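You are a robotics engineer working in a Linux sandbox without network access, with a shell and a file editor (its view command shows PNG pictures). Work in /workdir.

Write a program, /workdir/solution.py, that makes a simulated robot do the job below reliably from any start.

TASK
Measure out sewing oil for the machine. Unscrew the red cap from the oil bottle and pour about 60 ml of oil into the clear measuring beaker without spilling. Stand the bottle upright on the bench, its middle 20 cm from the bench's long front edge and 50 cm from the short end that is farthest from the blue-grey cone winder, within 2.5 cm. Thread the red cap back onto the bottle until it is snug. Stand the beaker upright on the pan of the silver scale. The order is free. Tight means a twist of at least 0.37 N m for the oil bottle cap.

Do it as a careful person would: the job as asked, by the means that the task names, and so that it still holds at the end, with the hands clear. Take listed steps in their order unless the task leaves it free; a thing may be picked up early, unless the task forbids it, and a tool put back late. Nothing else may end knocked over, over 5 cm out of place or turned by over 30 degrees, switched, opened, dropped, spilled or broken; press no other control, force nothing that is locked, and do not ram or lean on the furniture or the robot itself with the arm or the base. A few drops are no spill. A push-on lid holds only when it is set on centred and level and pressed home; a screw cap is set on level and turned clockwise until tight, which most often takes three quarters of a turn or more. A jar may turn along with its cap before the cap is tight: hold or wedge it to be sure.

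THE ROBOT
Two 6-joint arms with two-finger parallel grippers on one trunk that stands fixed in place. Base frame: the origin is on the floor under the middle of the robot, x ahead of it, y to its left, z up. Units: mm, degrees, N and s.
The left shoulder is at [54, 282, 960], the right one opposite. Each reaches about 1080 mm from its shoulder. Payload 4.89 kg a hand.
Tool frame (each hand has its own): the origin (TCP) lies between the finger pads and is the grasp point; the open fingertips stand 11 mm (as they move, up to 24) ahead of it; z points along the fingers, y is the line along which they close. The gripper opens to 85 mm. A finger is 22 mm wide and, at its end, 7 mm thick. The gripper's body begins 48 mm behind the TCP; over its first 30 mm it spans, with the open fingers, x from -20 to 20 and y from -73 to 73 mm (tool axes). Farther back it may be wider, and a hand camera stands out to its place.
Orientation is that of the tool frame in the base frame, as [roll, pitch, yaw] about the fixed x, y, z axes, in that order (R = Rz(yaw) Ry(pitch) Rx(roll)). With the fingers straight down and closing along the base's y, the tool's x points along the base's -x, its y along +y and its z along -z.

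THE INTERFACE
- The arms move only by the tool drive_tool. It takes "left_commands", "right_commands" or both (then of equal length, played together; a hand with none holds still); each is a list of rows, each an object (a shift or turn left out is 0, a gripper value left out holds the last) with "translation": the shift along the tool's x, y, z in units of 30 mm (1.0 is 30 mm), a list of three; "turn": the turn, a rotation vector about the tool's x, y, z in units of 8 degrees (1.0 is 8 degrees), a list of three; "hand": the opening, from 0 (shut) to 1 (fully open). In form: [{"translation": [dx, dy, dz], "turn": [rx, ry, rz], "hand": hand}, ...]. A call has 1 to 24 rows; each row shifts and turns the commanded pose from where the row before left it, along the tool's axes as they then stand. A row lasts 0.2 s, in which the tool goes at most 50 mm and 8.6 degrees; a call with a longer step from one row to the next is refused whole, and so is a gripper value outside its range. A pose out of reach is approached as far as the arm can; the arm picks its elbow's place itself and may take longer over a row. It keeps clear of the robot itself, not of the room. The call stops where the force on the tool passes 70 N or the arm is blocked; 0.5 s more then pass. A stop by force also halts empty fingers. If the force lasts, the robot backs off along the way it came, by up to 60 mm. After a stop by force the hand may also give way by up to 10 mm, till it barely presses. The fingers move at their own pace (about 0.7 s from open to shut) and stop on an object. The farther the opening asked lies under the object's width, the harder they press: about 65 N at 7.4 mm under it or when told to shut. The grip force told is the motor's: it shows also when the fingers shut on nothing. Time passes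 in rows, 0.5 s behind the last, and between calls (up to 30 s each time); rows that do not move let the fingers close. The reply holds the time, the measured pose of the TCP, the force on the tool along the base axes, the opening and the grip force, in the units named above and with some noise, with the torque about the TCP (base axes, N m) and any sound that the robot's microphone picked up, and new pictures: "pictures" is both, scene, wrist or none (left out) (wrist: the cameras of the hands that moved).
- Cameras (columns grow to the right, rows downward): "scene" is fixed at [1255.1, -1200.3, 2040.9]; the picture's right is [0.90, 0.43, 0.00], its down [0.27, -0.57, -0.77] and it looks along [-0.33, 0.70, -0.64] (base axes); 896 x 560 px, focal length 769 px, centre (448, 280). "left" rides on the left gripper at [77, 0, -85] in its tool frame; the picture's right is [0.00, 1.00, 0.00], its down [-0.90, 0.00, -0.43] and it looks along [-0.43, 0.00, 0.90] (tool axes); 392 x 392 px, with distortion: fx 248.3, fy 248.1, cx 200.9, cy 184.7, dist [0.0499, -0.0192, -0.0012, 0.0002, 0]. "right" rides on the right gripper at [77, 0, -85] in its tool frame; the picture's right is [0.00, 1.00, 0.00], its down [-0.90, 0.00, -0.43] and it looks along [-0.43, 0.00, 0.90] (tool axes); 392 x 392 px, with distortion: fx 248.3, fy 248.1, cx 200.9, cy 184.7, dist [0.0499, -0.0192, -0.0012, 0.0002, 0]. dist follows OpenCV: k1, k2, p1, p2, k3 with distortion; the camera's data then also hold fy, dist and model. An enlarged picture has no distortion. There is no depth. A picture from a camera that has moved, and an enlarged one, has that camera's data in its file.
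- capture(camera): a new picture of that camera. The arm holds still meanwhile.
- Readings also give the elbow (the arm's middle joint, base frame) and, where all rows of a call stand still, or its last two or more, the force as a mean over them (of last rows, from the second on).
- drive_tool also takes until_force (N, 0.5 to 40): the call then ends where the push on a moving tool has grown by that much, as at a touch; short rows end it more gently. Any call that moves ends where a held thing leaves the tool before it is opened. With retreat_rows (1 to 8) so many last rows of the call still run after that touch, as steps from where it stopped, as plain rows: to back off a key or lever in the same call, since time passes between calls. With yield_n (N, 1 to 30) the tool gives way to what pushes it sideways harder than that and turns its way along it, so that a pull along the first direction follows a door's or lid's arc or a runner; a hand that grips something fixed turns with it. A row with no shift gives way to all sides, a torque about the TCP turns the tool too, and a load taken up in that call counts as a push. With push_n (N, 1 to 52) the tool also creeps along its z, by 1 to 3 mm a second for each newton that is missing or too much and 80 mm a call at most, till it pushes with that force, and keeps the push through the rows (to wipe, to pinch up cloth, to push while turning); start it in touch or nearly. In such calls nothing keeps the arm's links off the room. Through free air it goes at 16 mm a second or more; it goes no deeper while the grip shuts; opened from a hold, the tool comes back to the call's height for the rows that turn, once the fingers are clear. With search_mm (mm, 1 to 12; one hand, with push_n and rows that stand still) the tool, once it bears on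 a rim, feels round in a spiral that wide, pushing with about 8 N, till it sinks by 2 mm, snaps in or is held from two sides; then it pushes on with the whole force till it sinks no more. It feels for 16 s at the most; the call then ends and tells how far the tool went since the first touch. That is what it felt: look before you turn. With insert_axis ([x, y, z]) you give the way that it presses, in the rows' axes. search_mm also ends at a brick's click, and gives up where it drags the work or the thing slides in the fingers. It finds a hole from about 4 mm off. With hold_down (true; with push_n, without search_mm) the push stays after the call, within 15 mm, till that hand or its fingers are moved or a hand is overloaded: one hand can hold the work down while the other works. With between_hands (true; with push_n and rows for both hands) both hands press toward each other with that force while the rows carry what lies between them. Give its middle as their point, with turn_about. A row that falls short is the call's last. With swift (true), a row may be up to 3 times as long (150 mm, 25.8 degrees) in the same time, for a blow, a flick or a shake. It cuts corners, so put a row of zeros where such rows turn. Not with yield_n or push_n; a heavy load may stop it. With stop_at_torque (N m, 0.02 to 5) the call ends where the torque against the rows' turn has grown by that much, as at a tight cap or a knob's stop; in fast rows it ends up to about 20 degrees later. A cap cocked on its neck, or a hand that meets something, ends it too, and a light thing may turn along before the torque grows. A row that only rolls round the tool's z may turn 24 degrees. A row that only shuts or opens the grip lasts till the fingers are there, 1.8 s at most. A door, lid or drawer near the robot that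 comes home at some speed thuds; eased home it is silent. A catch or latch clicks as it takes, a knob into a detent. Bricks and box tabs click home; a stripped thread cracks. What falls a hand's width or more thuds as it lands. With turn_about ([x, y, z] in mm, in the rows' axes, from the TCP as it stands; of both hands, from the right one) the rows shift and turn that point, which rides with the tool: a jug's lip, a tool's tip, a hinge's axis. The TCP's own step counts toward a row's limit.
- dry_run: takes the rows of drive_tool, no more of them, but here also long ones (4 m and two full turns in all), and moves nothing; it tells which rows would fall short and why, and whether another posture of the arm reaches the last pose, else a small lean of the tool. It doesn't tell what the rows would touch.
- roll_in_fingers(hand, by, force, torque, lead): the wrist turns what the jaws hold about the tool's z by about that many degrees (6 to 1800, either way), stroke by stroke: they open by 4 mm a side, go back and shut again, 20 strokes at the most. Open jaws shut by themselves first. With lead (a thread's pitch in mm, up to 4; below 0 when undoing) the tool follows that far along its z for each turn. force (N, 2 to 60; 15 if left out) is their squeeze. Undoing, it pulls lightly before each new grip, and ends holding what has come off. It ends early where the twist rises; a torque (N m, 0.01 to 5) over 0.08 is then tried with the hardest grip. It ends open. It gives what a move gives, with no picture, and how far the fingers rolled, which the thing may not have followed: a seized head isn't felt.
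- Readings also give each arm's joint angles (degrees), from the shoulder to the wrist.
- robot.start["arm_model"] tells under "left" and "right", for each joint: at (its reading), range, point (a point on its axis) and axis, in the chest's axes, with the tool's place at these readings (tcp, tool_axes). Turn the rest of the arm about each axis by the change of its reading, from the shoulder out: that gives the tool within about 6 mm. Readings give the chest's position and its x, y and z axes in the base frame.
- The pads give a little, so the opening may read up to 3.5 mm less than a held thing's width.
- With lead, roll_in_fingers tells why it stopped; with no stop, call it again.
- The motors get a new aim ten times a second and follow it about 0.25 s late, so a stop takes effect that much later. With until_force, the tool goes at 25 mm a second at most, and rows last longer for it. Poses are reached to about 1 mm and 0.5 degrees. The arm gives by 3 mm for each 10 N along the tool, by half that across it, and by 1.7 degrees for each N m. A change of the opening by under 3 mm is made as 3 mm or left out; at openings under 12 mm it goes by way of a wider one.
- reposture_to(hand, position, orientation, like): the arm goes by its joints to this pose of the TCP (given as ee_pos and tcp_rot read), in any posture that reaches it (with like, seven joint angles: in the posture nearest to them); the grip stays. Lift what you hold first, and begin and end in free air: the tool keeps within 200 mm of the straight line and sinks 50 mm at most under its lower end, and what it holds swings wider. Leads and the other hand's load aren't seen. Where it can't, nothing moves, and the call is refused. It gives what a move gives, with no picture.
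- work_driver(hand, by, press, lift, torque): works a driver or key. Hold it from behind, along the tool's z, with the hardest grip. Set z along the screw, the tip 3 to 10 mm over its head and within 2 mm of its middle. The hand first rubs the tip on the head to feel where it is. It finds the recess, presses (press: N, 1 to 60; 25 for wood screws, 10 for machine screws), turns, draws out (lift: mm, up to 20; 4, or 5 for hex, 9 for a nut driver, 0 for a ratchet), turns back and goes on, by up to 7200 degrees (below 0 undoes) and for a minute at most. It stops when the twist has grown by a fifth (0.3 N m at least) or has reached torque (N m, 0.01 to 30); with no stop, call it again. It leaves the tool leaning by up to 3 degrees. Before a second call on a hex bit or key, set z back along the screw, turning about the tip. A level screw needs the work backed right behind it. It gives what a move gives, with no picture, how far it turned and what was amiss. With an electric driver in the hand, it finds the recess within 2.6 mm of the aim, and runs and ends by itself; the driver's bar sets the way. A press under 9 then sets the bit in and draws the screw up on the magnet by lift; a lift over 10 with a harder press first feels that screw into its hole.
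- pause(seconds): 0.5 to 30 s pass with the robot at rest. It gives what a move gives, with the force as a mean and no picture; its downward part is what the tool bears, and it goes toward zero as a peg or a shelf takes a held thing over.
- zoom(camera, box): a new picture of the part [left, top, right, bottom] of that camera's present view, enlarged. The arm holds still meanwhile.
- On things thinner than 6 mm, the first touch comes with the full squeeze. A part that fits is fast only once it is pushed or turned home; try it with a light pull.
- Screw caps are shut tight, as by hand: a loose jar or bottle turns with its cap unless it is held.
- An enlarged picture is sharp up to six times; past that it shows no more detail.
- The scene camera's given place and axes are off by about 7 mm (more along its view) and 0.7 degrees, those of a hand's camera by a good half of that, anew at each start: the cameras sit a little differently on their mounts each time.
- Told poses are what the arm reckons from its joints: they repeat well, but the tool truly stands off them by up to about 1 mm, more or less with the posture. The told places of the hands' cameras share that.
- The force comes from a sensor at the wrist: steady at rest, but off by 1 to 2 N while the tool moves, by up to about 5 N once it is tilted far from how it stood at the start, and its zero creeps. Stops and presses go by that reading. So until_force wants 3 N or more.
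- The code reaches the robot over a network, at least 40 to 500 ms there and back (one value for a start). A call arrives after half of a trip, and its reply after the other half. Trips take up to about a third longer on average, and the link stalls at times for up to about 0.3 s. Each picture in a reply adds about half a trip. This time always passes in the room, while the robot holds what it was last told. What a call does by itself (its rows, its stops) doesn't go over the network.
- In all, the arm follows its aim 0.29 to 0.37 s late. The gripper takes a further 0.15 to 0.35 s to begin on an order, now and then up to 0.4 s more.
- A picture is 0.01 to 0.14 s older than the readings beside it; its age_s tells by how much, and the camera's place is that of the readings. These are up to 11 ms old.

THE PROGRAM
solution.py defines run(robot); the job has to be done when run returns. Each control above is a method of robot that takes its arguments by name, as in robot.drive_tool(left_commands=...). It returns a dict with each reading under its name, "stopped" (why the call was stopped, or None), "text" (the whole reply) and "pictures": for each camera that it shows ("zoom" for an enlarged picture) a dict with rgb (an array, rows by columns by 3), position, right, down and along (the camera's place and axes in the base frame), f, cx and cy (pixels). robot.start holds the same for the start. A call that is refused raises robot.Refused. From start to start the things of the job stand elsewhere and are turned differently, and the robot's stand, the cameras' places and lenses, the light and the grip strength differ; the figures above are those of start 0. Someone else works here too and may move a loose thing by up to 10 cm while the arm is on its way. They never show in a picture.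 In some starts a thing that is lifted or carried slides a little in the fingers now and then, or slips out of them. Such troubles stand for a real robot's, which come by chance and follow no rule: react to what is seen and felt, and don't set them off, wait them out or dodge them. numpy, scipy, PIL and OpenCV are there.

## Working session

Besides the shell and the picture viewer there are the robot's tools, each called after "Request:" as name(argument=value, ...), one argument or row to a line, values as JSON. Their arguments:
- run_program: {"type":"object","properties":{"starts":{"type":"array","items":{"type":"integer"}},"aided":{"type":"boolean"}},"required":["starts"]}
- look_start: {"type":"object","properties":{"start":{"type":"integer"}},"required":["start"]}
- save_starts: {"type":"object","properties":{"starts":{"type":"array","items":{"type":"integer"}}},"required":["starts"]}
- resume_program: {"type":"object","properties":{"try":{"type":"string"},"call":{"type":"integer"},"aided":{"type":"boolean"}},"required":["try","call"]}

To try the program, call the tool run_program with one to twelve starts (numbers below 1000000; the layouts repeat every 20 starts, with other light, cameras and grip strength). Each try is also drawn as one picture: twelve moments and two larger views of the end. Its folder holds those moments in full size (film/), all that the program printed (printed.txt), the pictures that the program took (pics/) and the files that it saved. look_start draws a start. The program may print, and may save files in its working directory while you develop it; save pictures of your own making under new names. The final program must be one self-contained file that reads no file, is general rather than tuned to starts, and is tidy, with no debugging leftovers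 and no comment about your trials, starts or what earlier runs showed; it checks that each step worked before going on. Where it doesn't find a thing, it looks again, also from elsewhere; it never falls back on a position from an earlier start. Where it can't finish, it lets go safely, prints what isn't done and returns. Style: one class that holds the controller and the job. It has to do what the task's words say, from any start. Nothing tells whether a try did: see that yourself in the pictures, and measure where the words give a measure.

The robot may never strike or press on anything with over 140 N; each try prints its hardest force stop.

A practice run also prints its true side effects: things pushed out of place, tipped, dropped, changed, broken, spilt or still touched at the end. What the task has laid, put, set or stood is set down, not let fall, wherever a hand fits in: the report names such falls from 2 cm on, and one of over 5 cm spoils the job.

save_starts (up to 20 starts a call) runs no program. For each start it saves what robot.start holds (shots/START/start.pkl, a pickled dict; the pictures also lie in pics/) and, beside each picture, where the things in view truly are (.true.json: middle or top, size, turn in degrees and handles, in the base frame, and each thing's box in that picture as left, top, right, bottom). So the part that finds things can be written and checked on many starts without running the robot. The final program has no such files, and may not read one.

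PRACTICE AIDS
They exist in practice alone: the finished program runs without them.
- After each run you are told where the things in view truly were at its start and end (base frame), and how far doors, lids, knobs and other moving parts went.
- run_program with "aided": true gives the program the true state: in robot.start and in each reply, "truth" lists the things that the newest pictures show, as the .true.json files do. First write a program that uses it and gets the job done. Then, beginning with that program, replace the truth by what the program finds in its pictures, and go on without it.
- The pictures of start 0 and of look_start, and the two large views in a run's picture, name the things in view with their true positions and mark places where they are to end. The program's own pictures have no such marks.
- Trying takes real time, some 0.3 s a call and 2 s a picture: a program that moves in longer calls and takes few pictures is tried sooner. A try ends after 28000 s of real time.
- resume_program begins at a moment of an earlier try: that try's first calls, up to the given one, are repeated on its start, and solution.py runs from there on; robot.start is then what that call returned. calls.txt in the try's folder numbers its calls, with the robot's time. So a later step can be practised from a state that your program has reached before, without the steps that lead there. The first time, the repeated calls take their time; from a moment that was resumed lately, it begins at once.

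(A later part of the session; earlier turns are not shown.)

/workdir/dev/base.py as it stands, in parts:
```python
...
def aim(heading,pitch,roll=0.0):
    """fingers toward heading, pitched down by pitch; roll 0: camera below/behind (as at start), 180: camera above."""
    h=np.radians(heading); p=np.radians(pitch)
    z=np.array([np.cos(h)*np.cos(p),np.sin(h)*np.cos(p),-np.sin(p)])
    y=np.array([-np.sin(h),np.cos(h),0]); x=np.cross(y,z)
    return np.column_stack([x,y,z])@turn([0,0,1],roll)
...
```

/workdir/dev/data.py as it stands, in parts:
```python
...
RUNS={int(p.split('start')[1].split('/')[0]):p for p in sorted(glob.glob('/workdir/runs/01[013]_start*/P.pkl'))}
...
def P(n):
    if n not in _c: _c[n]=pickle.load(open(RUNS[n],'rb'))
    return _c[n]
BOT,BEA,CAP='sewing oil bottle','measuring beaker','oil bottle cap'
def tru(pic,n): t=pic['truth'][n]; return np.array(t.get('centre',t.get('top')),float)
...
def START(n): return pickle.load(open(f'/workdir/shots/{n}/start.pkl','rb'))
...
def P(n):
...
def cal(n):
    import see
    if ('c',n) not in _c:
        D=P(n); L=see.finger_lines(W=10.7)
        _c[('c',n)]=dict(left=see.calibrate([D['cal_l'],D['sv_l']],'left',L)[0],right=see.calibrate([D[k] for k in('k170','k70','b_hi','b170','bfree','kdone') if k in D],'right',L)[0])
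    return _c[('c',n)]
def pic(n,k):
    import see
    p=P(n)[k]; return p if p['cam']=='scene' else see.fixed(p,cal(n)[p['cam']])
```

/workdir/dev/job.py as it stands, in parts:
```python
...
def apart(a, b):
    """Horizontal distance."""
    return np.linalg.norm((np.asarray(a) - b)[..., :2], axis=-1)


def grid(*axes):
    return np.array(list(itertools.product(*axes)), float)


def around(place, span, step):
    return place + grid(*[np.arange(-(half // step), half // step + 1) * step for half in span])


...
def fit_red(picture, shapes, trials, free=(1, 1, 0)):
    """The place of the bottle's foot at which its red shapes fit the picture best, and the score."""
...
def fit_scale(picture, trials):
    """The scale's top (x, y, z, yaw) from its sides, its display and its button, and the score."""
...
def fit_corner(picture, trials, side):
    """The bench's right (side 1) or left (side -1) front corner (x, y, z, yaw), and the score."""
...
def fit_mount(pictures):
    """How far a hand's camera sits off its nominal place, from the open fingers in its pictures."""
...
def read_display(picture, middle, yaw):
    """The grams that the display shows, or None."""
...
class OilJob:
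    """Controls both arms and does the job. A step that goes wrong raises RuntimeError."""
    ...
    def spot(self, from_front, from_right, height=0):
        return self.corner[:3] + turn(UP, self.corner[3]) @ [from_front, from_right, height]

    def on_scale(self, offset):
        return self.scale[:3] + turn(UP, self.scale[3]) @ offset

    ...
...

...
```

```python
    def ground(self, places, margin=0):
        """The height of the bench or, within margin of it, of the scale under places."""
        local = np.abs((places - self.scale[:3]) @ turn(UP, self.scale[3]))[..., :2]
        return np.where((local < SCALE_SIZE[:2] / 2 + margin).all(-1), self.scale[2], BENCH_HEIGHT)

    def resting(self, places):
        return np.concatenate([places[..., :2], self.ground(places)[..., None]], -1)

    def work_area(self, step):
        """Places all over the free part of the bench."""
        places = grid(np.arange(25, 490, step), np.arange(25, 740, step), [0])
        return self.resting(places @ turn(UP, self.corner[3]).T + self.corner[:3])

    # ------------------------------------------------------------ looking

    def look(self, hand, at=None, half=None):
        """A picture from a hand's camera; with at, enlarged to half mm on each side of that point."""
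        tcp, axes = self.pose(hand)
        placing = {"position": tcp + axes @ self.mounts[hand], "tool": (tcp, axes)}
        if at is None:
            return {**self.robot.capture(camera=hand)["pictures"][hand], **placing}
        lens, turned = self.lenses[hand], axes @ self.start_axes[hand].T
        camera = {**lens, **placing, **{name: turned @ lens[name] for name in ("right", "down", "along")}}
        size = np.array(lens["rgb"].shape[1::-1])
        radius = np.clip(half * pixels_per_mm(camera, at), size.min() / 12, size.min() / 2)
        middle = np.clip(project(camera, at), radius, size - radius)
        box = np.clip(np.r_[middle - radius, middle + radius], 0, np.r_[size, size])
        return {**self.robot.zoom(camera=hand, box=box.tolist())["pictures"]["zoom"], **placing}

    def hover(self, from_front, from_right, height):
        """Holds both cameras over the bench, side by side."""
        places = [self.spot(from_front, from_right + offset, height) for offset in (0, 360)]
        if self.posture != "steep" or np.linalg.norm(self.pose("right")[0] - places[0]) > 10:
            self.go_high("steep", places[0], aim(0, 90))
        if np.linalg.norm(self.pose("left")[0] - places[1]) > 10:
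            self.raise_left()
            self.move("left", places[1], aim(0, 90))

    def search(self, name, find):
        """Looks for a thing with either hand, from one station after the other."""
        for station in STATIONS:
            self.hover(*station)
            for hand in HANDS:
                found = find(hand)
                if found is not None:
                    return found
        raise RuntimeError(f"the {name} is nowhere to be seen")

    def find_corner(self):
        """The bench's right front corner."""
        for position in ([520, -200, 1200], [470, -260, 1260], [580, -120, 1260]):
            self.move("right", np.array(position, float), aim(0, 90))
            picture = self.look("right")
            middle = np.r_[position[0], position[1] - 70, BENCH_HEIGHT, 0]
            corner, score = fit_corner(picture, around(middle, (180, 260, 0, 0), 8), 1)
            if score > 0.7:
                return corner
        raise RuntimeError("the bench's corner is nowhere to be seen")

    def calibrate(self):
        """Finds where each hand's camera sits, from its fingers as seen against the bench."""
        self.mounts = {hand: CAMERA_MOUNT for hand in HANDS}
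        pictures = {hand: [] for hand in HANDS}
        for station in ((20, 250, 240), (50, 290, 240), (-10, 330, 240), (70, 230, 240)):
            self.hover(*station)
            for hand in HANDS:
                pictures[hand].append(self.look(hand))
            fits = {hand: fit_mount(pictures[hand]) for hand in HANDS}
            if len(pictures["left"]) > 1 and min(score for _, score in fits.values()) > 0.35:
                self.mounts = {hand: CAMERA_MOUNT + shift for hand, (shift, _) in fits.items()}
                return
        raise RuntimeError("the cameras don't show the fingers clearly")

    def find_goal(self):
        """Where the bottle is to stand: measured from the end that is farther from the winder."""
        for from_right, heading in ((950, 65), (1050, 45), (850, 80)):
            self.move("left", self.spot(30, from_right, 400), aim(heading, 55))
            picture = self.look("left")
            ends = np.array([np.r_[self.spot(0, length), self.corner[3]] for length in range(from_right, 2000, 8)])
            left_corner, score = fit_corner(picture, ends, -1)
            bench = top_view(picture, self.spot(120, from_right + 150), 0, (30, 30), 4)
            winder = largest_blue_grey(picture, np.median(bench, (0, 1)) + 1)
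            if winder is not None and score > 0.35:
                length = apart(left_corner[:3], self.corner[:3])
                from_right_end = apart(winder, self.corner[:3]) > apart(winder, left_corner[:3])
                return self.spot(FROM_FRONT, FROM_END if from_right_end else length - FROM_END)
        raise RuntimeError("the cone winder is nowhere to be seen")

    def find_scale(self, hand):
        trials = np.array([np.r_[self.spot(u, v, SCALE_SIZE[2]), self.corner[3] + yaw]
                           for u, v, yaw in grid(range(110, 560, 4), range(80, 640, 4), (-4, 0, 4))])
        scale, _ = fit_scale(self.look(hand), trials)
        scale, score = fit_scale(self.look(hand, scale[:3], 150), around(scale, (6, 6, 0, 2), 2))
        return scale if score > 0.45 else None

    def red_parts(self):
        return [CAP, COLLAR] if self.capped else [COLLAR]

    def find_bottle(self, hand):
        place, score = fit_red(self.look(hand), self.red_parts(), self.work_area(4))
        if score > 0.12:
            picture = self.look(hand, place + CAP_MIDDLE * UP, 50)
            place, score = fit_red(picture, self.red_parts(), around(place, (12, 12, 0), 2))
            if score > 0.3:
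                return place
        return None

    def find_beaker(self, hand):
        trials = self.work_area(3)
        trials = trials[apart(trials, self.bottle) > 55]
        scores = rate_all(beaker_scorer(self.look(hand), trials.mean(0)), trials)
        for _ in range(3):
            likeliest = trials[scores.argmax()]
            if scores.max() < 0.4:
                break
            scores[apart(trials, likeliest) < 40] = 0
            place, score = fit_beaker(self.look(hand, likeliest + 42 * UP, 90), around(likeliest, (8, 8, 0), 2))
            if score > 0.55:
                return place
        return None

    def see_beaker(self, hand, expected):
        """The beaker as a hand sees it now, at the expected place or within a hand's width; or None."""
        picture = self.look(hand)
        place, score = fit_beaker(picture, around(expected, (12, 12, 0), 2))
        if score > 0.42:
            return place
        trials = self.resting(around(expected, (135, 135, 0), 3))
        place, score = fit_beaker(picture, trials[apart(trials, self.bottle) > 55])
        return place if score > 0.5 else None

    def see_bottle(self, expected):
        """The bottle as the right hand sees it now, at the expected place or within a hand's width; or None."""
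        picture = self.look("right")
        for span, step in ((14, 2), (135, 3)):
            place, score = fit_red(picture, self.red_parts(), around(expected, (span, span, 0), step), (1, 1, 1))
            if score > 0.3 and abs(place[2] - self.ground(place)) < 12:
                return self.resting(place)
        return None

    def feel_hold(self):
        """Measures how the upright bottle sits in the right hand, for it can slide in the fingers."""
        tcp, axes = self.pose("right")
        expected = tcp + axes @ self.hold
        picture = self.look("right", expected + 148 * UP, 38)
        self.bottle, score = fit_red(picture, self.red_parts(), around(expected, (12, 12, 14), 2), (1, 1, 1))
        if score < 0.3 or not self.holds("right", BOTTLE_GAP):
            self.bottle = expected
            raise RuntimeError("the bottle isn't in the hand as it should be")
        self.hold = (self.bottle - tcp) @ axes

    def cap_height(self):
        """How far the cap stands above its seat on the held bottle, or None if it isn't there."""
        picture = self.look("right", self.bottle + 150 * UP, 30)
        neck, _ = fit_red(picture, [COLLAR], around(self.bottle, (3, 3, 3), 1), (1, 1, 1))
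        cap, score = fit_red(picture, [CAP], around(neck + 6 * UP, (1, 1, 9), 1), (0, 0, 1))
        return cap[2] - neck[2] if score > 0.3 else None

    def weigh(self):
        display = self.on_scale(DISPLAY)
        for _ in range(2):
            grams = read_display(self.look("left", display, 52), display, self.scale[3])
            if grams is not None:
                return grams
        raise RuntimeError("the scale's display can't be read")

    # ------------------------------------------------------------ planning

    def bottle_posts(self, place):
        return [(*place[:2], BOTTLE_RADIUS, place[2] + CAP[3])]

    def beaker_posts(self):
        """The beaker and the scale as obstacles."""
        posts = [(*self.on_scale([x, y, 0])[:2], 55, self.scale[2] - 8) for x in (-60, 0, 60) for y in (-35, 35)]
        return posts + [(*self.beaker[:2], BEAKER[2], self.beaker[2] + BEAKER[3])]

    def plan_grasp(self, tcp, pitches, roll, posture, posts):
        """The tool axes that reach tcp with the most room along the way in, and that room."""
        plans = []
        for pitch, swing in itertools.product(pitches, range(-80, 81, 10)):
            axes = aim(self.heading_to(tcp) + swing, pitch, roll)
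            angles = self.solve(tcp, axes, posture)
            if angles is not None:
                balls = np.vstack([hand_balls(tcp, axes), np.c_[self.right_arm(angles)[2][4:6], [60, 60]]])
                room = min(clearance(balls - np.r_[back * axes[:, 2], 0], posts) for back in range(0, 201, 40))
                plans.append((min(room, 40) - 0.15 * abs(swing) + 0.2 * pitch, room, axes))
        if not plans:
            raise RuntimeError("the right arm can't reach there")
        _, room, axes = max(plans, key=lambda plan: plan[0])
        return axes, room

    def plan_carry(self, start, axes, end, load, posts):
        """A low way for the right hand and its load (balls about the TCP) round the posts, and its room."""
        sweep = (self.heading_to(end) - bearing(axes[:, 2]) + 180) % 360 - 180
        vias = [start + turn(UP, angle) @ [reach, 0, 0] for reach in (60, 120, 180) for angle in range(0, 360, 30)]
        vias = [via for via in vias if apart(self.work_area(20), via).min() < 15]
        plans = []
        for via, share in itertools.product([(start + end) / 2] + vias, (0.5, 0)):
            stops = [(start, 0), (via, share * sweep), (end, sweep)]
            poses = [(a + t * (b - a), turn(UP, p + t * (q - p)) @ axes)
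                     for (a, p), (b, q) in zip(stops, stops[1:]) for t in np.linspace(0.1, 1, 10)]
            room = min(clearance(np.vstack([hand_balls(*pose), load + np.r_[pose[0], 0]]), posts) for pose in poses)
            plans.append((min(room, 30) - 0.03 * (apart(start, via) + apart(via, end)), room, [poses[9], poses[19]]))
        for _, room, way in sorted(plans, key=lambda plan: -plan[0]):
            if self.solve(*way[0], "steep" if axes[2, 2] < -0.5 else "level") is not None:
                return way, room
        raise RuntimeError("the right arm has no way there")

    def plan_beaker(self, bottle):
        """The axes for taking the beaker, the way to the pan, and the least room beside a bottle at that place."""
        posts = self.bottle_posts(bottle)
        tcp = self.beaker + BEAKER_GRIP * UP
        axes, room = self.plan_grasp(tcp, (60, 50), 0, "steep", posts)
        end = self.on_scale(PAN) + (BEAKER_GRIP + 12) * UP
        load = np.array([(0, 0, -35, 33), (0, 0, 5, 36)])
        way, way_room = self.plan_carry(np.r_[tcp[:2], end[2]], axes, end, load, posts)
        return axes, way, min(room, way_room)

    def plan_bottle(self):
        """Where to stand the held bottle and the way there: the goal or, until the beaker has been
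        moved, the nearest place that leaves room for taking the beaker."""
        tcp, axes = self.pose("right")
        spots = [self.goal]
        if not self.on_pan and self.can(self.place_beaker):
            spots += [self.spot(u, v) for u in (120, 200, 280) for v in (340, 420, 580, 660)]
        load = np.array([(0, 0, z, BOTTLE_RADIUS + 2) for z in (-50, -15, 20)])
        for spot in sorted(spots, key=lambda place: apart(place, self.goal)):
            end = np.r_[spot[:2], tcp[2]]
            way, room = self.plan_carry(tcp, axes, end, load, self.beaker_posts()[-1:])
            if room > 6 and (len(spots) == 1 or self.plan_beaker(spot)[2] > 20):
                return spot, way
        raise RuntimeError("there is no room to stand the bottle")

    # ------------------------------------------------------------ the steps

    def survey(self):
        self.corner = self.find_corner()
        self.calibrate()
        goal_side = self.find_goal()
        self.hover(*STATIONS[0])
        self.scale = self.search("scale", self.find_scale)
        self.goal = goal_side

    def find_things(self):
        if self.bottle is None:
            self.bottle = self.search("bottle", self.find_bottle)
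        if self.beaker is None:
            self.beaker = self.search("beaker", self.find_beaker)

    def close_in(self, place, grip, axes, standoffs, see):
        """Steps the open right hand up to a thing, looking again at each stand-off (back, up).
        Returns where the thing is, or None if it is gone, and whether the hand is round it."""
        for back, up in standoffs:
            self.move("right", place + (grip + up) * UP - back * axes[:, 2], axes, speed=90 + back / 2)
            expected, place = place, see(place)
            if place is None or apart(place, expected) > 8 + back / 12:
                self.shift("right", min(back - 200, 0) * axes[:, 2], speed=120)
                return place, False
        if apart(place, expected) > 2.5:
            self.move("right", place + grip * UP, axes, speed=60)
        return place, True

    def place_beaker(self):
        """Stands the empty beaker on the scale's pan."""
        axes, way, room = self.plan_beaker(self.bottle)
        if room < 8:
            self.take_bottle()
            return
        self.park_left()
        self.go_high("steep", self.beaker + BEAKER_GRIP * UP - 260 * axes[:, 2], axes)
        self.beaker, there = self.close_in(self.beaker, BEAKER_GRIP, axes, [(190, 0), (120, 0), (60, 0), (0, 0)],
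                                           lambda place: self.see_beaker("right", place))
        if not there:
            raise RuntimeError("the beaker isn't where it was")
        self.beaker = None
        self.grip("right", BEAKER_SQUEEZE)
        self.check_hold("right", BEAKER_GAP, "beaker")
        self.shift("right", (way[-1][0][2] - self.pose("right")[0][2]) * UP, speed=70)
        self.check_hold("right", BEAKER_GAP, "beaker")
        self.follow("right", way, speed=150, spin=35)
        self.check_hold("right", BEAKER_GAP, "beaker")
        self.touch_down("right", self.scale[2] + BEAKER_GRIP, 3)
        self.back_off()
        self.beaker = self.see_beaker("right", self.on_scale(PAN))
        self.check_pan()

    def check_hold(self, hand, gap, name):
        if not self.holds(hand, gap):
            raise RuntimeError(f"the {name} isn't in the {hand} hand")

    def check_pan(self):
        self.on_pan = self.beaker is not None and apart(self.beaker, self.on_scale(PAN)) < 30
        if not self.on_pan:
            raise RuntimeError("the beaker isn't on the pan")

    def take_bottle(self):
        """Grips the bottle's body from the side."""
        tcp = self.bottle + BOTTLE_GRIP * UP
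        axes, room = self.plan_grasp(tcp, (0,), 180, "level", self.beaker_posts())
        if room < -5:
            raise RuntimeError("there is no room to take the bottle")
        self.park_left()
        self.go_high("level", tcp + 200 * UP - 200 * axes[:, 2], aim(bearing(axes[:, 2]), 10, 180))
        self.bottle, there = self.close_in(self.bottle, BOTTLE_GRIP, axes, [(190, 50), (120, 0), (60, 0), (0, 0)],
                                           self.see_bottle)
        if not there:
            raise RuntimeError("the bottle isn't where it was")
        self.grip("right", 0)
        self.check_hold("right", BOTTLE_GAP, "bottle")
        self.hold = np.array([-BOTTLE_GRIP, 0.0, 0.0])
        self.standing = False

    def stand_bottle(self):
        """Stands the held bottle in its place and keeps hold of it."""
        self.standing = False
        self.feel_hold()
        if self.bottle[2] < self.ground(self.bottle, 60) + 10:
            self.shift("right", (self.ground(self.bottle, 60) + 14 - self.bottle[2]) * UP, speed=60)
        spot, way = self.plan_bottle()
        self.follow("right", way, speed=130, spin=35)
        self.feel_hold()
        self.shift("right", np.r_[(spot - self.bottle)[:2], 0], speed=40)
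        self.touch_down("right", BENCH_HEIGHT - self.hold[0], 4)
        self.feel_hold()
        if apart(self.bottle, spot) > 8 or self.bottle[2] > BENCH_HEIGHT + 6:
            raise RuntimeError("the bottle doesn't stand where it should")
        self.standing = True

    def over_bottle(self, height):
        """Brings the left hand, pointing down, over the held bottle with its TCP at that height."""
        self.raise_left()
        self.move("left", self.resting(self.bottle) + 275 * UP, aim(-20, 90))
        self.move("left", self.resting(self.bottle) + height * UP, speed=120)

    def unscrew(self):
        """Takes the cap off the held bottle and keeps it in the left hand."""
        height = self.cap_height()
        if height is None:
            self.capped = self.snug = False
            return
        if self.snug_height is None:
            self.snug_height = height
        self.grip("left", CAP_CLEAR)
        self.over_bottle(CAP_GRIP + 35)
        # Seen from two opposite sides, the camera's own errors cancel.
        foot, sightings = self.resting(self.bottle), []
        for angle in (15, -165):
            self.roll_left(angle)
            picture = self.look("left", foot + CAP_MIDDLE * UP, 40)
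            place, score = fit_red(picture, [CAP, COLLAR], around(foot, (10, 10, 0), 2))
            if score < 0.25:
                raise RuntimeError("the cap can't be seen from above")
            sightings.append(place)
        for _ in range(3):
            self.move("left", np.mean(sightings, 0) + CAP_GRIP * UP, speed=60)
            self.grip("left", 0)
            self.check_hold("left", CAP_GAP, "cap")
            self.snug = False
            self.roll_left(-150, step=4)
            self.roll_left(-120, step=6, pitch=THREAD_PITCH)
            self.roll_left(165, step=15, pitch=THREAD_PITCH)
            unscrewed = self.pose("left")[0]
            if not self.shift("left", 20 * UP, speed=20, until_force=6):
                self.capped = False
                self.raise_left()
                self.check_hold("left", CAP_GAP, "cap")
                return
            self.move("left", unscrewed, speed=30)
            self.grip("left", CAP_CLEAR)
            self.roll_left(-165)
        raise RuntimeError("the cap doesn't come off")

    def watch_scale(self):
        """Holds the left camera where it sees both the display and the beaker, clear of the pour."""
        eye = self.on_scale(PAN) + [-178, 260, 262] + self.failures["pour"] * np.array([-25, -10, 10])
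        sight = (self.on_scale(PAN) + self.on_scale(DISPLAY)) / 2 + 20 * UP - eye
        axes = aim(bearing(sight), np.degrees(np.arctan2(-sight[2], np.hypot(*sight[:2]))) + 6)
        self.raise_left()
        self.move("left", eye - axes @ CAMERA_MOUNT, axes)

    def pour_pose(self, tilt):
        """The right hand's pose that tilts the bottle with its lip on the pouring path."""
        beside, above = (np.interp(tilt, POUR_PATH[:, 0], POUR_PATH[:, column]) for column in (1, 2))
        upright = aim(POUR_HEADING, 0, 180)
        axes = upright @ turn(UP, -tilt)
        lip = self.beaker + beside * upright[:, 1] + (BEAKER[3] + above) * UP
        return lip - axes @ (self.hold + [NECK_TOP, -NECK_RADIUS, 0]), axes

    def pour(self):
        """Carries the open bottle to the beaker, pours by the scale's reading and carries it back."""
        if self.cap_height() is not None:
            self.capped = True
            return
        self.watch_scale()
        self.beaker = self.see_beaker("left", self.beaker)
        self.check_pan()
        if self.empty is None:
            self.empty = self.weigh()
        tcp, axes = self.pose("right")
        way = [(tcp + 18 * UP, axes)]
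        for offset, heading in (([-150, 30, 18], 18), ([-110, -95, 18], POUR_HEADING)):
            axes = aim(heading, 0, 180)
            way.append((self.beaker + offset - axes @ self.hold, axes))
        self.standing = False
        self.move("right", *way[0], speed=60)
        self.follow("right", way[1:] + [self.pour_pose(0)], speed=130, spin=35)
        try:
            self.feel_hold()
            expected, self.beaker = self.beaker, self.see_beaker("left", self.beaker)
            if self.beaker is None or apart(self.beaker, expected) > 8:
                self.check_pan()
                raise RuntimeError("the beaker has moved on the pan")
            self.meter_oil()
        finally:
            if self.holds("right", BOTTLE_GAP):
                self.follow("right", way[::-1], speed=130, spin=35)

    def meter_oil(self):
        """Tilts the bottle over the beaker, ever more gently as the amount nears, and rights it again."""
        tilts = [tilt for tilt in POUR_PATH[:, 0] if tilt <= DRY_TILT]
        tilt = DRY_TILT
        try:
            self.follow("right", [self.pour_pose(angle) for angle in tilts], speed=80, spin=20)
            while self.lacks_oil():
                self.move("right", *self.pour_pose(tilt), spin=12)
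                before = self.readings["time_s"], self.oil
                while True:
                    self.check_hold("right", BOTTLE_GAP, "bottle")
                    self.move("right", *self.pour_pose(tilt), spin=12)
                    self.oil = self.weigh() - self.empty
                    flow = (self.oil - before[1]) / (self.readings["time_s"] - before[0])
                    before = self.readings["time_s"], self.oil
                    missing = OIL_GRAMS - self.oil
                    if missing < 1.1 * flow + 0.3:
                        break
                    if flow < np.clip(missing / 5, 0.6, 5):
                        tilt += 2 if self.oil < 1 else 1 if missing > 20 else 0.5
                    if tilt > POUR_PATH[-1, 0]:
                        raise RuntimeError("no more oil comes")
                self.move("right", *self.pour_pose(DRY_TILT), spin=25)
                self.pause(0.8)
                self.oil = self.weigh() - self.empty
                tilt -= 1
        finally:
            if self.holds("right", BOTTLE_GAP):
                reached = np.degrees(np.arccos(np.clip(self.pose("right")[1][2, 0], -1, 1)))
                back = [self.pour_pose(angle) for angle in tilts[::-1] if angle < reached or angle == 0]
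                self.follow("right", back, speed=80, spin=25)

    def seat_cap(self):
        """Sets the held cap over the neck until it rests on the thread. Returns the neck's place."""
        self.over_bottle(CAP_GRIP + 48)
        self.roll_left(150)
        for _ in range(4):
            tcp = self.pose("left")[0]
            picture = self.look("left", tcp - 38 * UP, 50)
            neck, neck_score = fit_red(picture, [COLLAR], around(self.resting(self.bottle), (8, 8, 0), 1))
            cap, cap_score = fit_red(picture, [CAP], around(tcp - (CAP_GRIP - 6) * UP, (8, 8, 14), 2), (1, 1, 1))
            if min(neck_score, cap_score) < 0.25:
                raise RuntimeError("the cap and the neck can't both be seen")
            self.shift("left", np.r_[(neck - cap)[:2], 0], speed=30)
            if apart(neck, cap) < 1:
                break
        home = tcp[2] - (cap[2] - neck[2])  # the TCP's height with the cap screwed home
        self.shift("left", (home + 18 - self.pose("left")[0][2]) * UP, speed=60)
        self.shift("left", -22 * UP, speed=10, until_force=3)
        if 8 < self.pose("left")[0][2] - home < 16:  # it rests on the neck's rim
            self.drive("left", [{"translation": [0, 0, 0]}] * 3, push_n=8, search_mm=4)
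        self.check_hold("left", CAP_GAP, "cap")
        if self.pose("left")[0][2] - home > 8:
            raise RuntimeError("the cap doesn't go over the neck")
        return self.pose("left")[0] + (cap - tcp) * [1, 1, 0]

    def recap(self):
        """Screws the held cap back on until it is snug."""
        axis = self.seat_cap()
        self.capped = True
        for _ in range(3):
            self.grip("left", CAP_CLEAR - 8)
            self.move("left", np.r_[axis[:2], BENCH_HEIGHT + CAP_GRIP + 2], speed=40)
            self.roll_left(160)
            at_rest = self.readings["left_torque"][2]
            self.grip("left", 0)
            self.check_hold("left", CAP_GAP, "cap")
            if self.roll_left(-130, step=14, push_n=6, stop_at_torque=0.15):
                break
        torque = 0
        while torque < SNUG_TORQUE and self.readings["left_joint angles"][-1] > -170:
            self.drive("left", [{"turn": [0, 0, 2 / 8]}])
            torque = self.readings["left_torque"][2] - at_rest
        self.grip("left", CAP_CLEAR)
        self.raise_left()
        height = self.cap_height()
        self.snug = torque >= SNUG_TORQUE and height is not None and height < self.snug_height + 1.2
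        if not self.snug:
            raise RuntimeError("the cap isn't snug")

    def release_bottle(self):
        """Lets go of the standing bottle and sees where it is."""
        if not self.standing:
            self.touch_down("right", self.ground(self.pose("right")[0]) - self.hold[0], 4)
            self.standing = True
        self.back_off()
        self.bottle = self.see_bottle(self.resting(self.bottle))
        self.rise("right", 280)

    def lay_cap_down(self):
        self.raise_left()
        self.move("left", self.spot(120, 680, 270), aim(0, 90))
        self.touch_down("left", BENCH_HEIGHT + 27, 3)
        self.grip("left", CAP_CLEAR)
        self.raise_left()

    def clear_hands(self):
        """After a mishap: sets down a held beaker and draws the hands back, but for a held bottle or cap."""
        if self.capped or not self.holds("left", CAP_GAP):
            if self.readings["left_finger_gap"] < CAP_CLEAR - 5:
                self.grip("left", CAP_CLEAR)
        self.rise("left", 270)
        if self.holds("right", BOTTLE_GAP):
            return
        if self.holds("right", BEAKER_GAP):
            self.touch_down("right", self.ground(self.pose("right")[0]) + BEAKER_GRIP, 3)
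        if self.readings["right_finger_gap"] < OPEN - 5:
            if self.posture == "level":
                self.bottle, self.standing = None, True
            self.back_off()
        self.rise("right", 280)

    # ------------------------------------------------------------ the job

    def can(self, step):
        return self.failures[step.__name__] < self.TRIES

    def lacks_oil(self):
        return self.oil < OIL_GRAMS - 2.5

    def at_goal(self):
        return self.standing and self.bottle is not None and apart(self.bottle, self.goal) < 15

    def next_step(self):
        """The first step that is called for and hasn't failed too often, or None."""
        if self.goal is None:
            return self.survey if self.can(self.survey) else None
        holding = self.holds("right", BOTTLE_GAP)
        has_cap = not self.capped and self.holds("left", CAP_GAP)
        to_pour = self.on_pan and self.lacks_oil() and self.can(self.pour)
        to_rethread = not self.snug and self.can(self.recap)
        bottle_work = [step for due, step in [
            (not self.standing if holding else not self.at_goal(), self.stand_bottle),
            (self.capped and (to_pour or to_rethread), self.unscrew),
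            (not self.capped and to_pour, self.pour),
            (has_cap, self.recap)] if due and self.can(step)]
        if holding:
            return (bottle_work + [self.release_bottle])[0]
        known = self.bottle is not None and self.beaker is not None
        steps = [(not known, self.find_things),
                 (known and not self.on_pan, self.place_beaker),
                 (known and bottle_work, self.take_bottle),
                 (has_cap, self.lay_cap_down)]
        return next((step for due, step in steps if due and self.can(step)), None)

    def attempt(self, step):
        try:
            step()
            return True
        except (RuntimeError, self.robot.Refused) as trouble:
            print(f"{step.__name__}: {trouble}")
            self.failures[step.__name__] += 1
            return False

    def run(self):
        for _ in range(40):
            step = self.next_step()
            if step is None:
                break
            if not self.attempt(step):
                self.attempt(self.clear_hands)
        if self.holds("right", BOTTLE_GAP):
            self.attempt(self.release_bottle)
        self.report()

    def report(self):
        tasks = {"stand the beaker on the scale": self.on_pan,
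                 "pour 60 ml of oil": abs(self.oil - OIL_GRAMS) < 5,
                 "stand the bottle in its place": self.goal is not None and self.at_goal(),
                 "screw the cap on snug": self.snug}
        undone = [task for task, done in tasks.items() if not done]
        print(f"Poured {self.oil} g of oil.", "Not done: " + "; ".join(undone) + "." if undone else "All is done.")


def run(robot):
    OilJob(robot).run()
```

```text
New file created successfully at /workdir/dev/job.py
```

```bash
cd /workdir/dev && cat > o1.py <<'E'
import data, base, time, numpy as np, job as J
from data import P,RUNS,tru,START,BOT,BEA,CAP
np.set_printoptions(precision=1,sign=' ',linewidth=220,suppress=True)
assert np.allclose(J.aim(30,50,180),base.aim(30,50,180)) and np.allclose(J.aim(-20,90),base.aim(-20,90))
class R: pass
def mk(n):
    r=R(); r.start=START(n); return J.OilJob(r)
for n in sorted(RUNS):
    D=P(n); j=mk(n); o=[]; t0=time.time()
    for p in D.values():
        if p['cam']!='scene': p['tool']=p['pose'][p['cam']]
    shl,s1=J.fit_mount([D['cal_l']]); shr,s2=J.fit_mount([D['k170'],D['kdone']]); o.append(f'mount {shl-data.cal(n)["left"]} {s1:.2f} {shr-data.cal(n)["right"]} {s2:.2f}')
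    g=lambda k: data.pic(n,k); T=tru(D['sv_r'],'work bench top'); C=T+[-230,-750,0]
    c,s=J.fit_corner(D['sv_r'],J.around(np.r_[600,-180,800,0],(180,260,0,0),8),1); o.append(f'corner {c-np.r_[C,0]} {s:.2f}'); j.corner=c
    tr=np.array([np.r_[j.spot(u,v,18),c[3]+y] for u,v,y in J.grid(range(110,560,4),range(80,640,4),(-4,0,4))])
    sc,s=J.fit_scale(g('sv_r'),tr); sc,s2=J.fit_scale(g('sc_r'),J.around(sc,(6,6,0,2),2)); j.scale=sc; _,s3=J.fit_scale(g('sv_l'),tr)
    o.append(f'scale {j.on_scale(J.PAN)-tru(D["sv_r"],"bench scale pan")} {sc[3]:.1f} {s:.2f} {s2:.2f} ({s3:.2f})')
    B=tru(D['sv_r'],BOT)-[0,0,79]
    for k in('sv_r','sv_l'):
        x,s=J.fit_red(g(k),[J.CAP,J.COLLAR],j.work_area(4)); o.append(f'bot {J.apart(x,B):.0f} {s:.2f}')
    o.append(str([J.read_display(g(k),j.on_scale(J.DISPLAY),sc[3]) for k in('vd','d88','dend')]))
    print(n,' | '.join(o),round(time.time()-t0))
E
python o1.py
```

```text
1 mount [-0.  0. -0.] 0.60 [ 4.6 -2.6 -5.9] 0.41 | corner [ 10.2   0.3   0.    0.4] 0.98 | scale [-0.6  2.4  0. ] 1.1 0.84 0.94 (0.47) | bot 0 0.53 | bot 1 0.45 | [25, 57, 87] 3
2 mount [ 0.1 -0.1 -0. ] 0.54 [-0.1  0.1 -0.1] 0.44 | corner [ 316.4    7.2    0.     0.1] 0.76 | scale [-0.6  3.5  0. ] 1.3 0.81 0.95 (0.53) | bot 562 0.01 | bot 353 0.01 | [25, 43, 68] 3
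3 mount [ 0.2 -0.1 -0.1] 0.63 [-0.1 -0.1 -0.4] 0.53 | corner [ 7.6  7.5  0.   0.3] 0.97 | scale [ 0.9  4.1  0. ] -0.1 0.82 0.93 (0.39) | bot 50 0.01 | bot 6 0.06 | [25, 42, 68] 3
4 mount [ 0.  -0.1  0. ] 0.62 [ 0.1  0.   0.1] 0.57 | corner [ 2.   3.9  0.   0.1] 0.98 | scale [-0.8  3.6  0. ] 0.6 0.80 0.94 (0.45) | bot 4 0.57 | bot 2 0.45 | [25, 74, 102] 3
5 mount [ 0.1 -0.2  0.1] 0.75 [ 0.1 -0.1  0. ] 0.33 | corner [ 2.9  1.8  0.   0.5] 0.98 | scale [ 3.4  1.9  0. ] 0.6 0.83 0.95 (0.47) | bot 375 0.01 | bot 1 0.51 | [25, 50, 79] 3
6 mount [ 0.1 -0.1  0.1] 0.76 [ 0.1 -0.1 -0.1] 0.46 | corner [ 0.6 -0.8  0.   0.2] 0.98 | scale [ 2.7  0.7  0. ] 0.2 0.80 0.92 (0.42) | bot 3 0.24 | bot 4 0.23 | [25, 87, 116] 3
7 mount [ 0.   0.1 -0.1] 0.61 [ 0.1 -0.1  0.3] 0.41 | corner [-4.2  7.8  0.  -0.6] 0.95 | scale [-1.7  2.2  0. ] -0.3 0.85 0.95 (0.49) | bot 7 0.55 | bot 2 0.48 | [25, 39, 66] 3
8 mount [-0. -0.  0.] 0.76 [ 0.   0.2  0. ] 0.56 | corner [-3.6  1.8  0.  -0.3] 0.98 | scale [-2.4 -2.8  0. ] 0.2 0.82 0.94 (0.41) | bot 6 0.06 | bot 87 0.02 | [25, 83, 111] 3
9 mount [-0.1 -0.1  0. ] 0.68 [ 0.2 -0.   0.1] 0.60 | corner [-1.8  0.8  0.   0.2] 0.98 | scale [-1.7  2.2  0. ] 1.2 0.83 0.95 (0.46) | bot 51 0.00 | bot 5 0.52 | [25, 40, 64] 3
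10 mount [-0.   0.  -0.1] 0.75 [-0.1 -0.1 -0.2] 0.52 | corner [ 0.3 -2.8  0.   0.2] 0.96 | scale [-2.4  0.2  0. ] 0.1 0.77 0.92 (0.45) | bot 2 0.48 | bot 2 0.20 | [25, 64, 93] 3
11 mount [ 0.  -0.1 -0. ] 0.72 [ 0.  -0.1  0. ] 0.46 | corner [ 2.8 -1.2  0.   0.4] 0.98 | scale [ 2.3 -1.   0. ] 0.6 0.80 0.89 (0.43) | bot 2 0.55 | bot 0 0.47 | [25, 42, 68] 3
12 mount [ 0.  -0.1  0. ] 0.72 [-0.  -0.1 -0. ] 0.54 | corner [ 7.1  1.2  0.   0.6] 0.98 | scale [ 1.   3.2  0. ] 0.4 0.75 0.86 (0.45) | bot 2 0.55 | bot 7 0.25 | [25, 87, 118] 3
13 mount [-0. -0.  0.] 0.84 [ 0.2  0.1  0.1] 0.44 | corner [-0.7  5.3  0.  -0.1] 0.97 | scale [ 4.   1.6  0. ] 0.3 0.78 0.90 (0.45) | bot 49 0.03 | bot 49 0.03 | [25, 71, 98] 3
```

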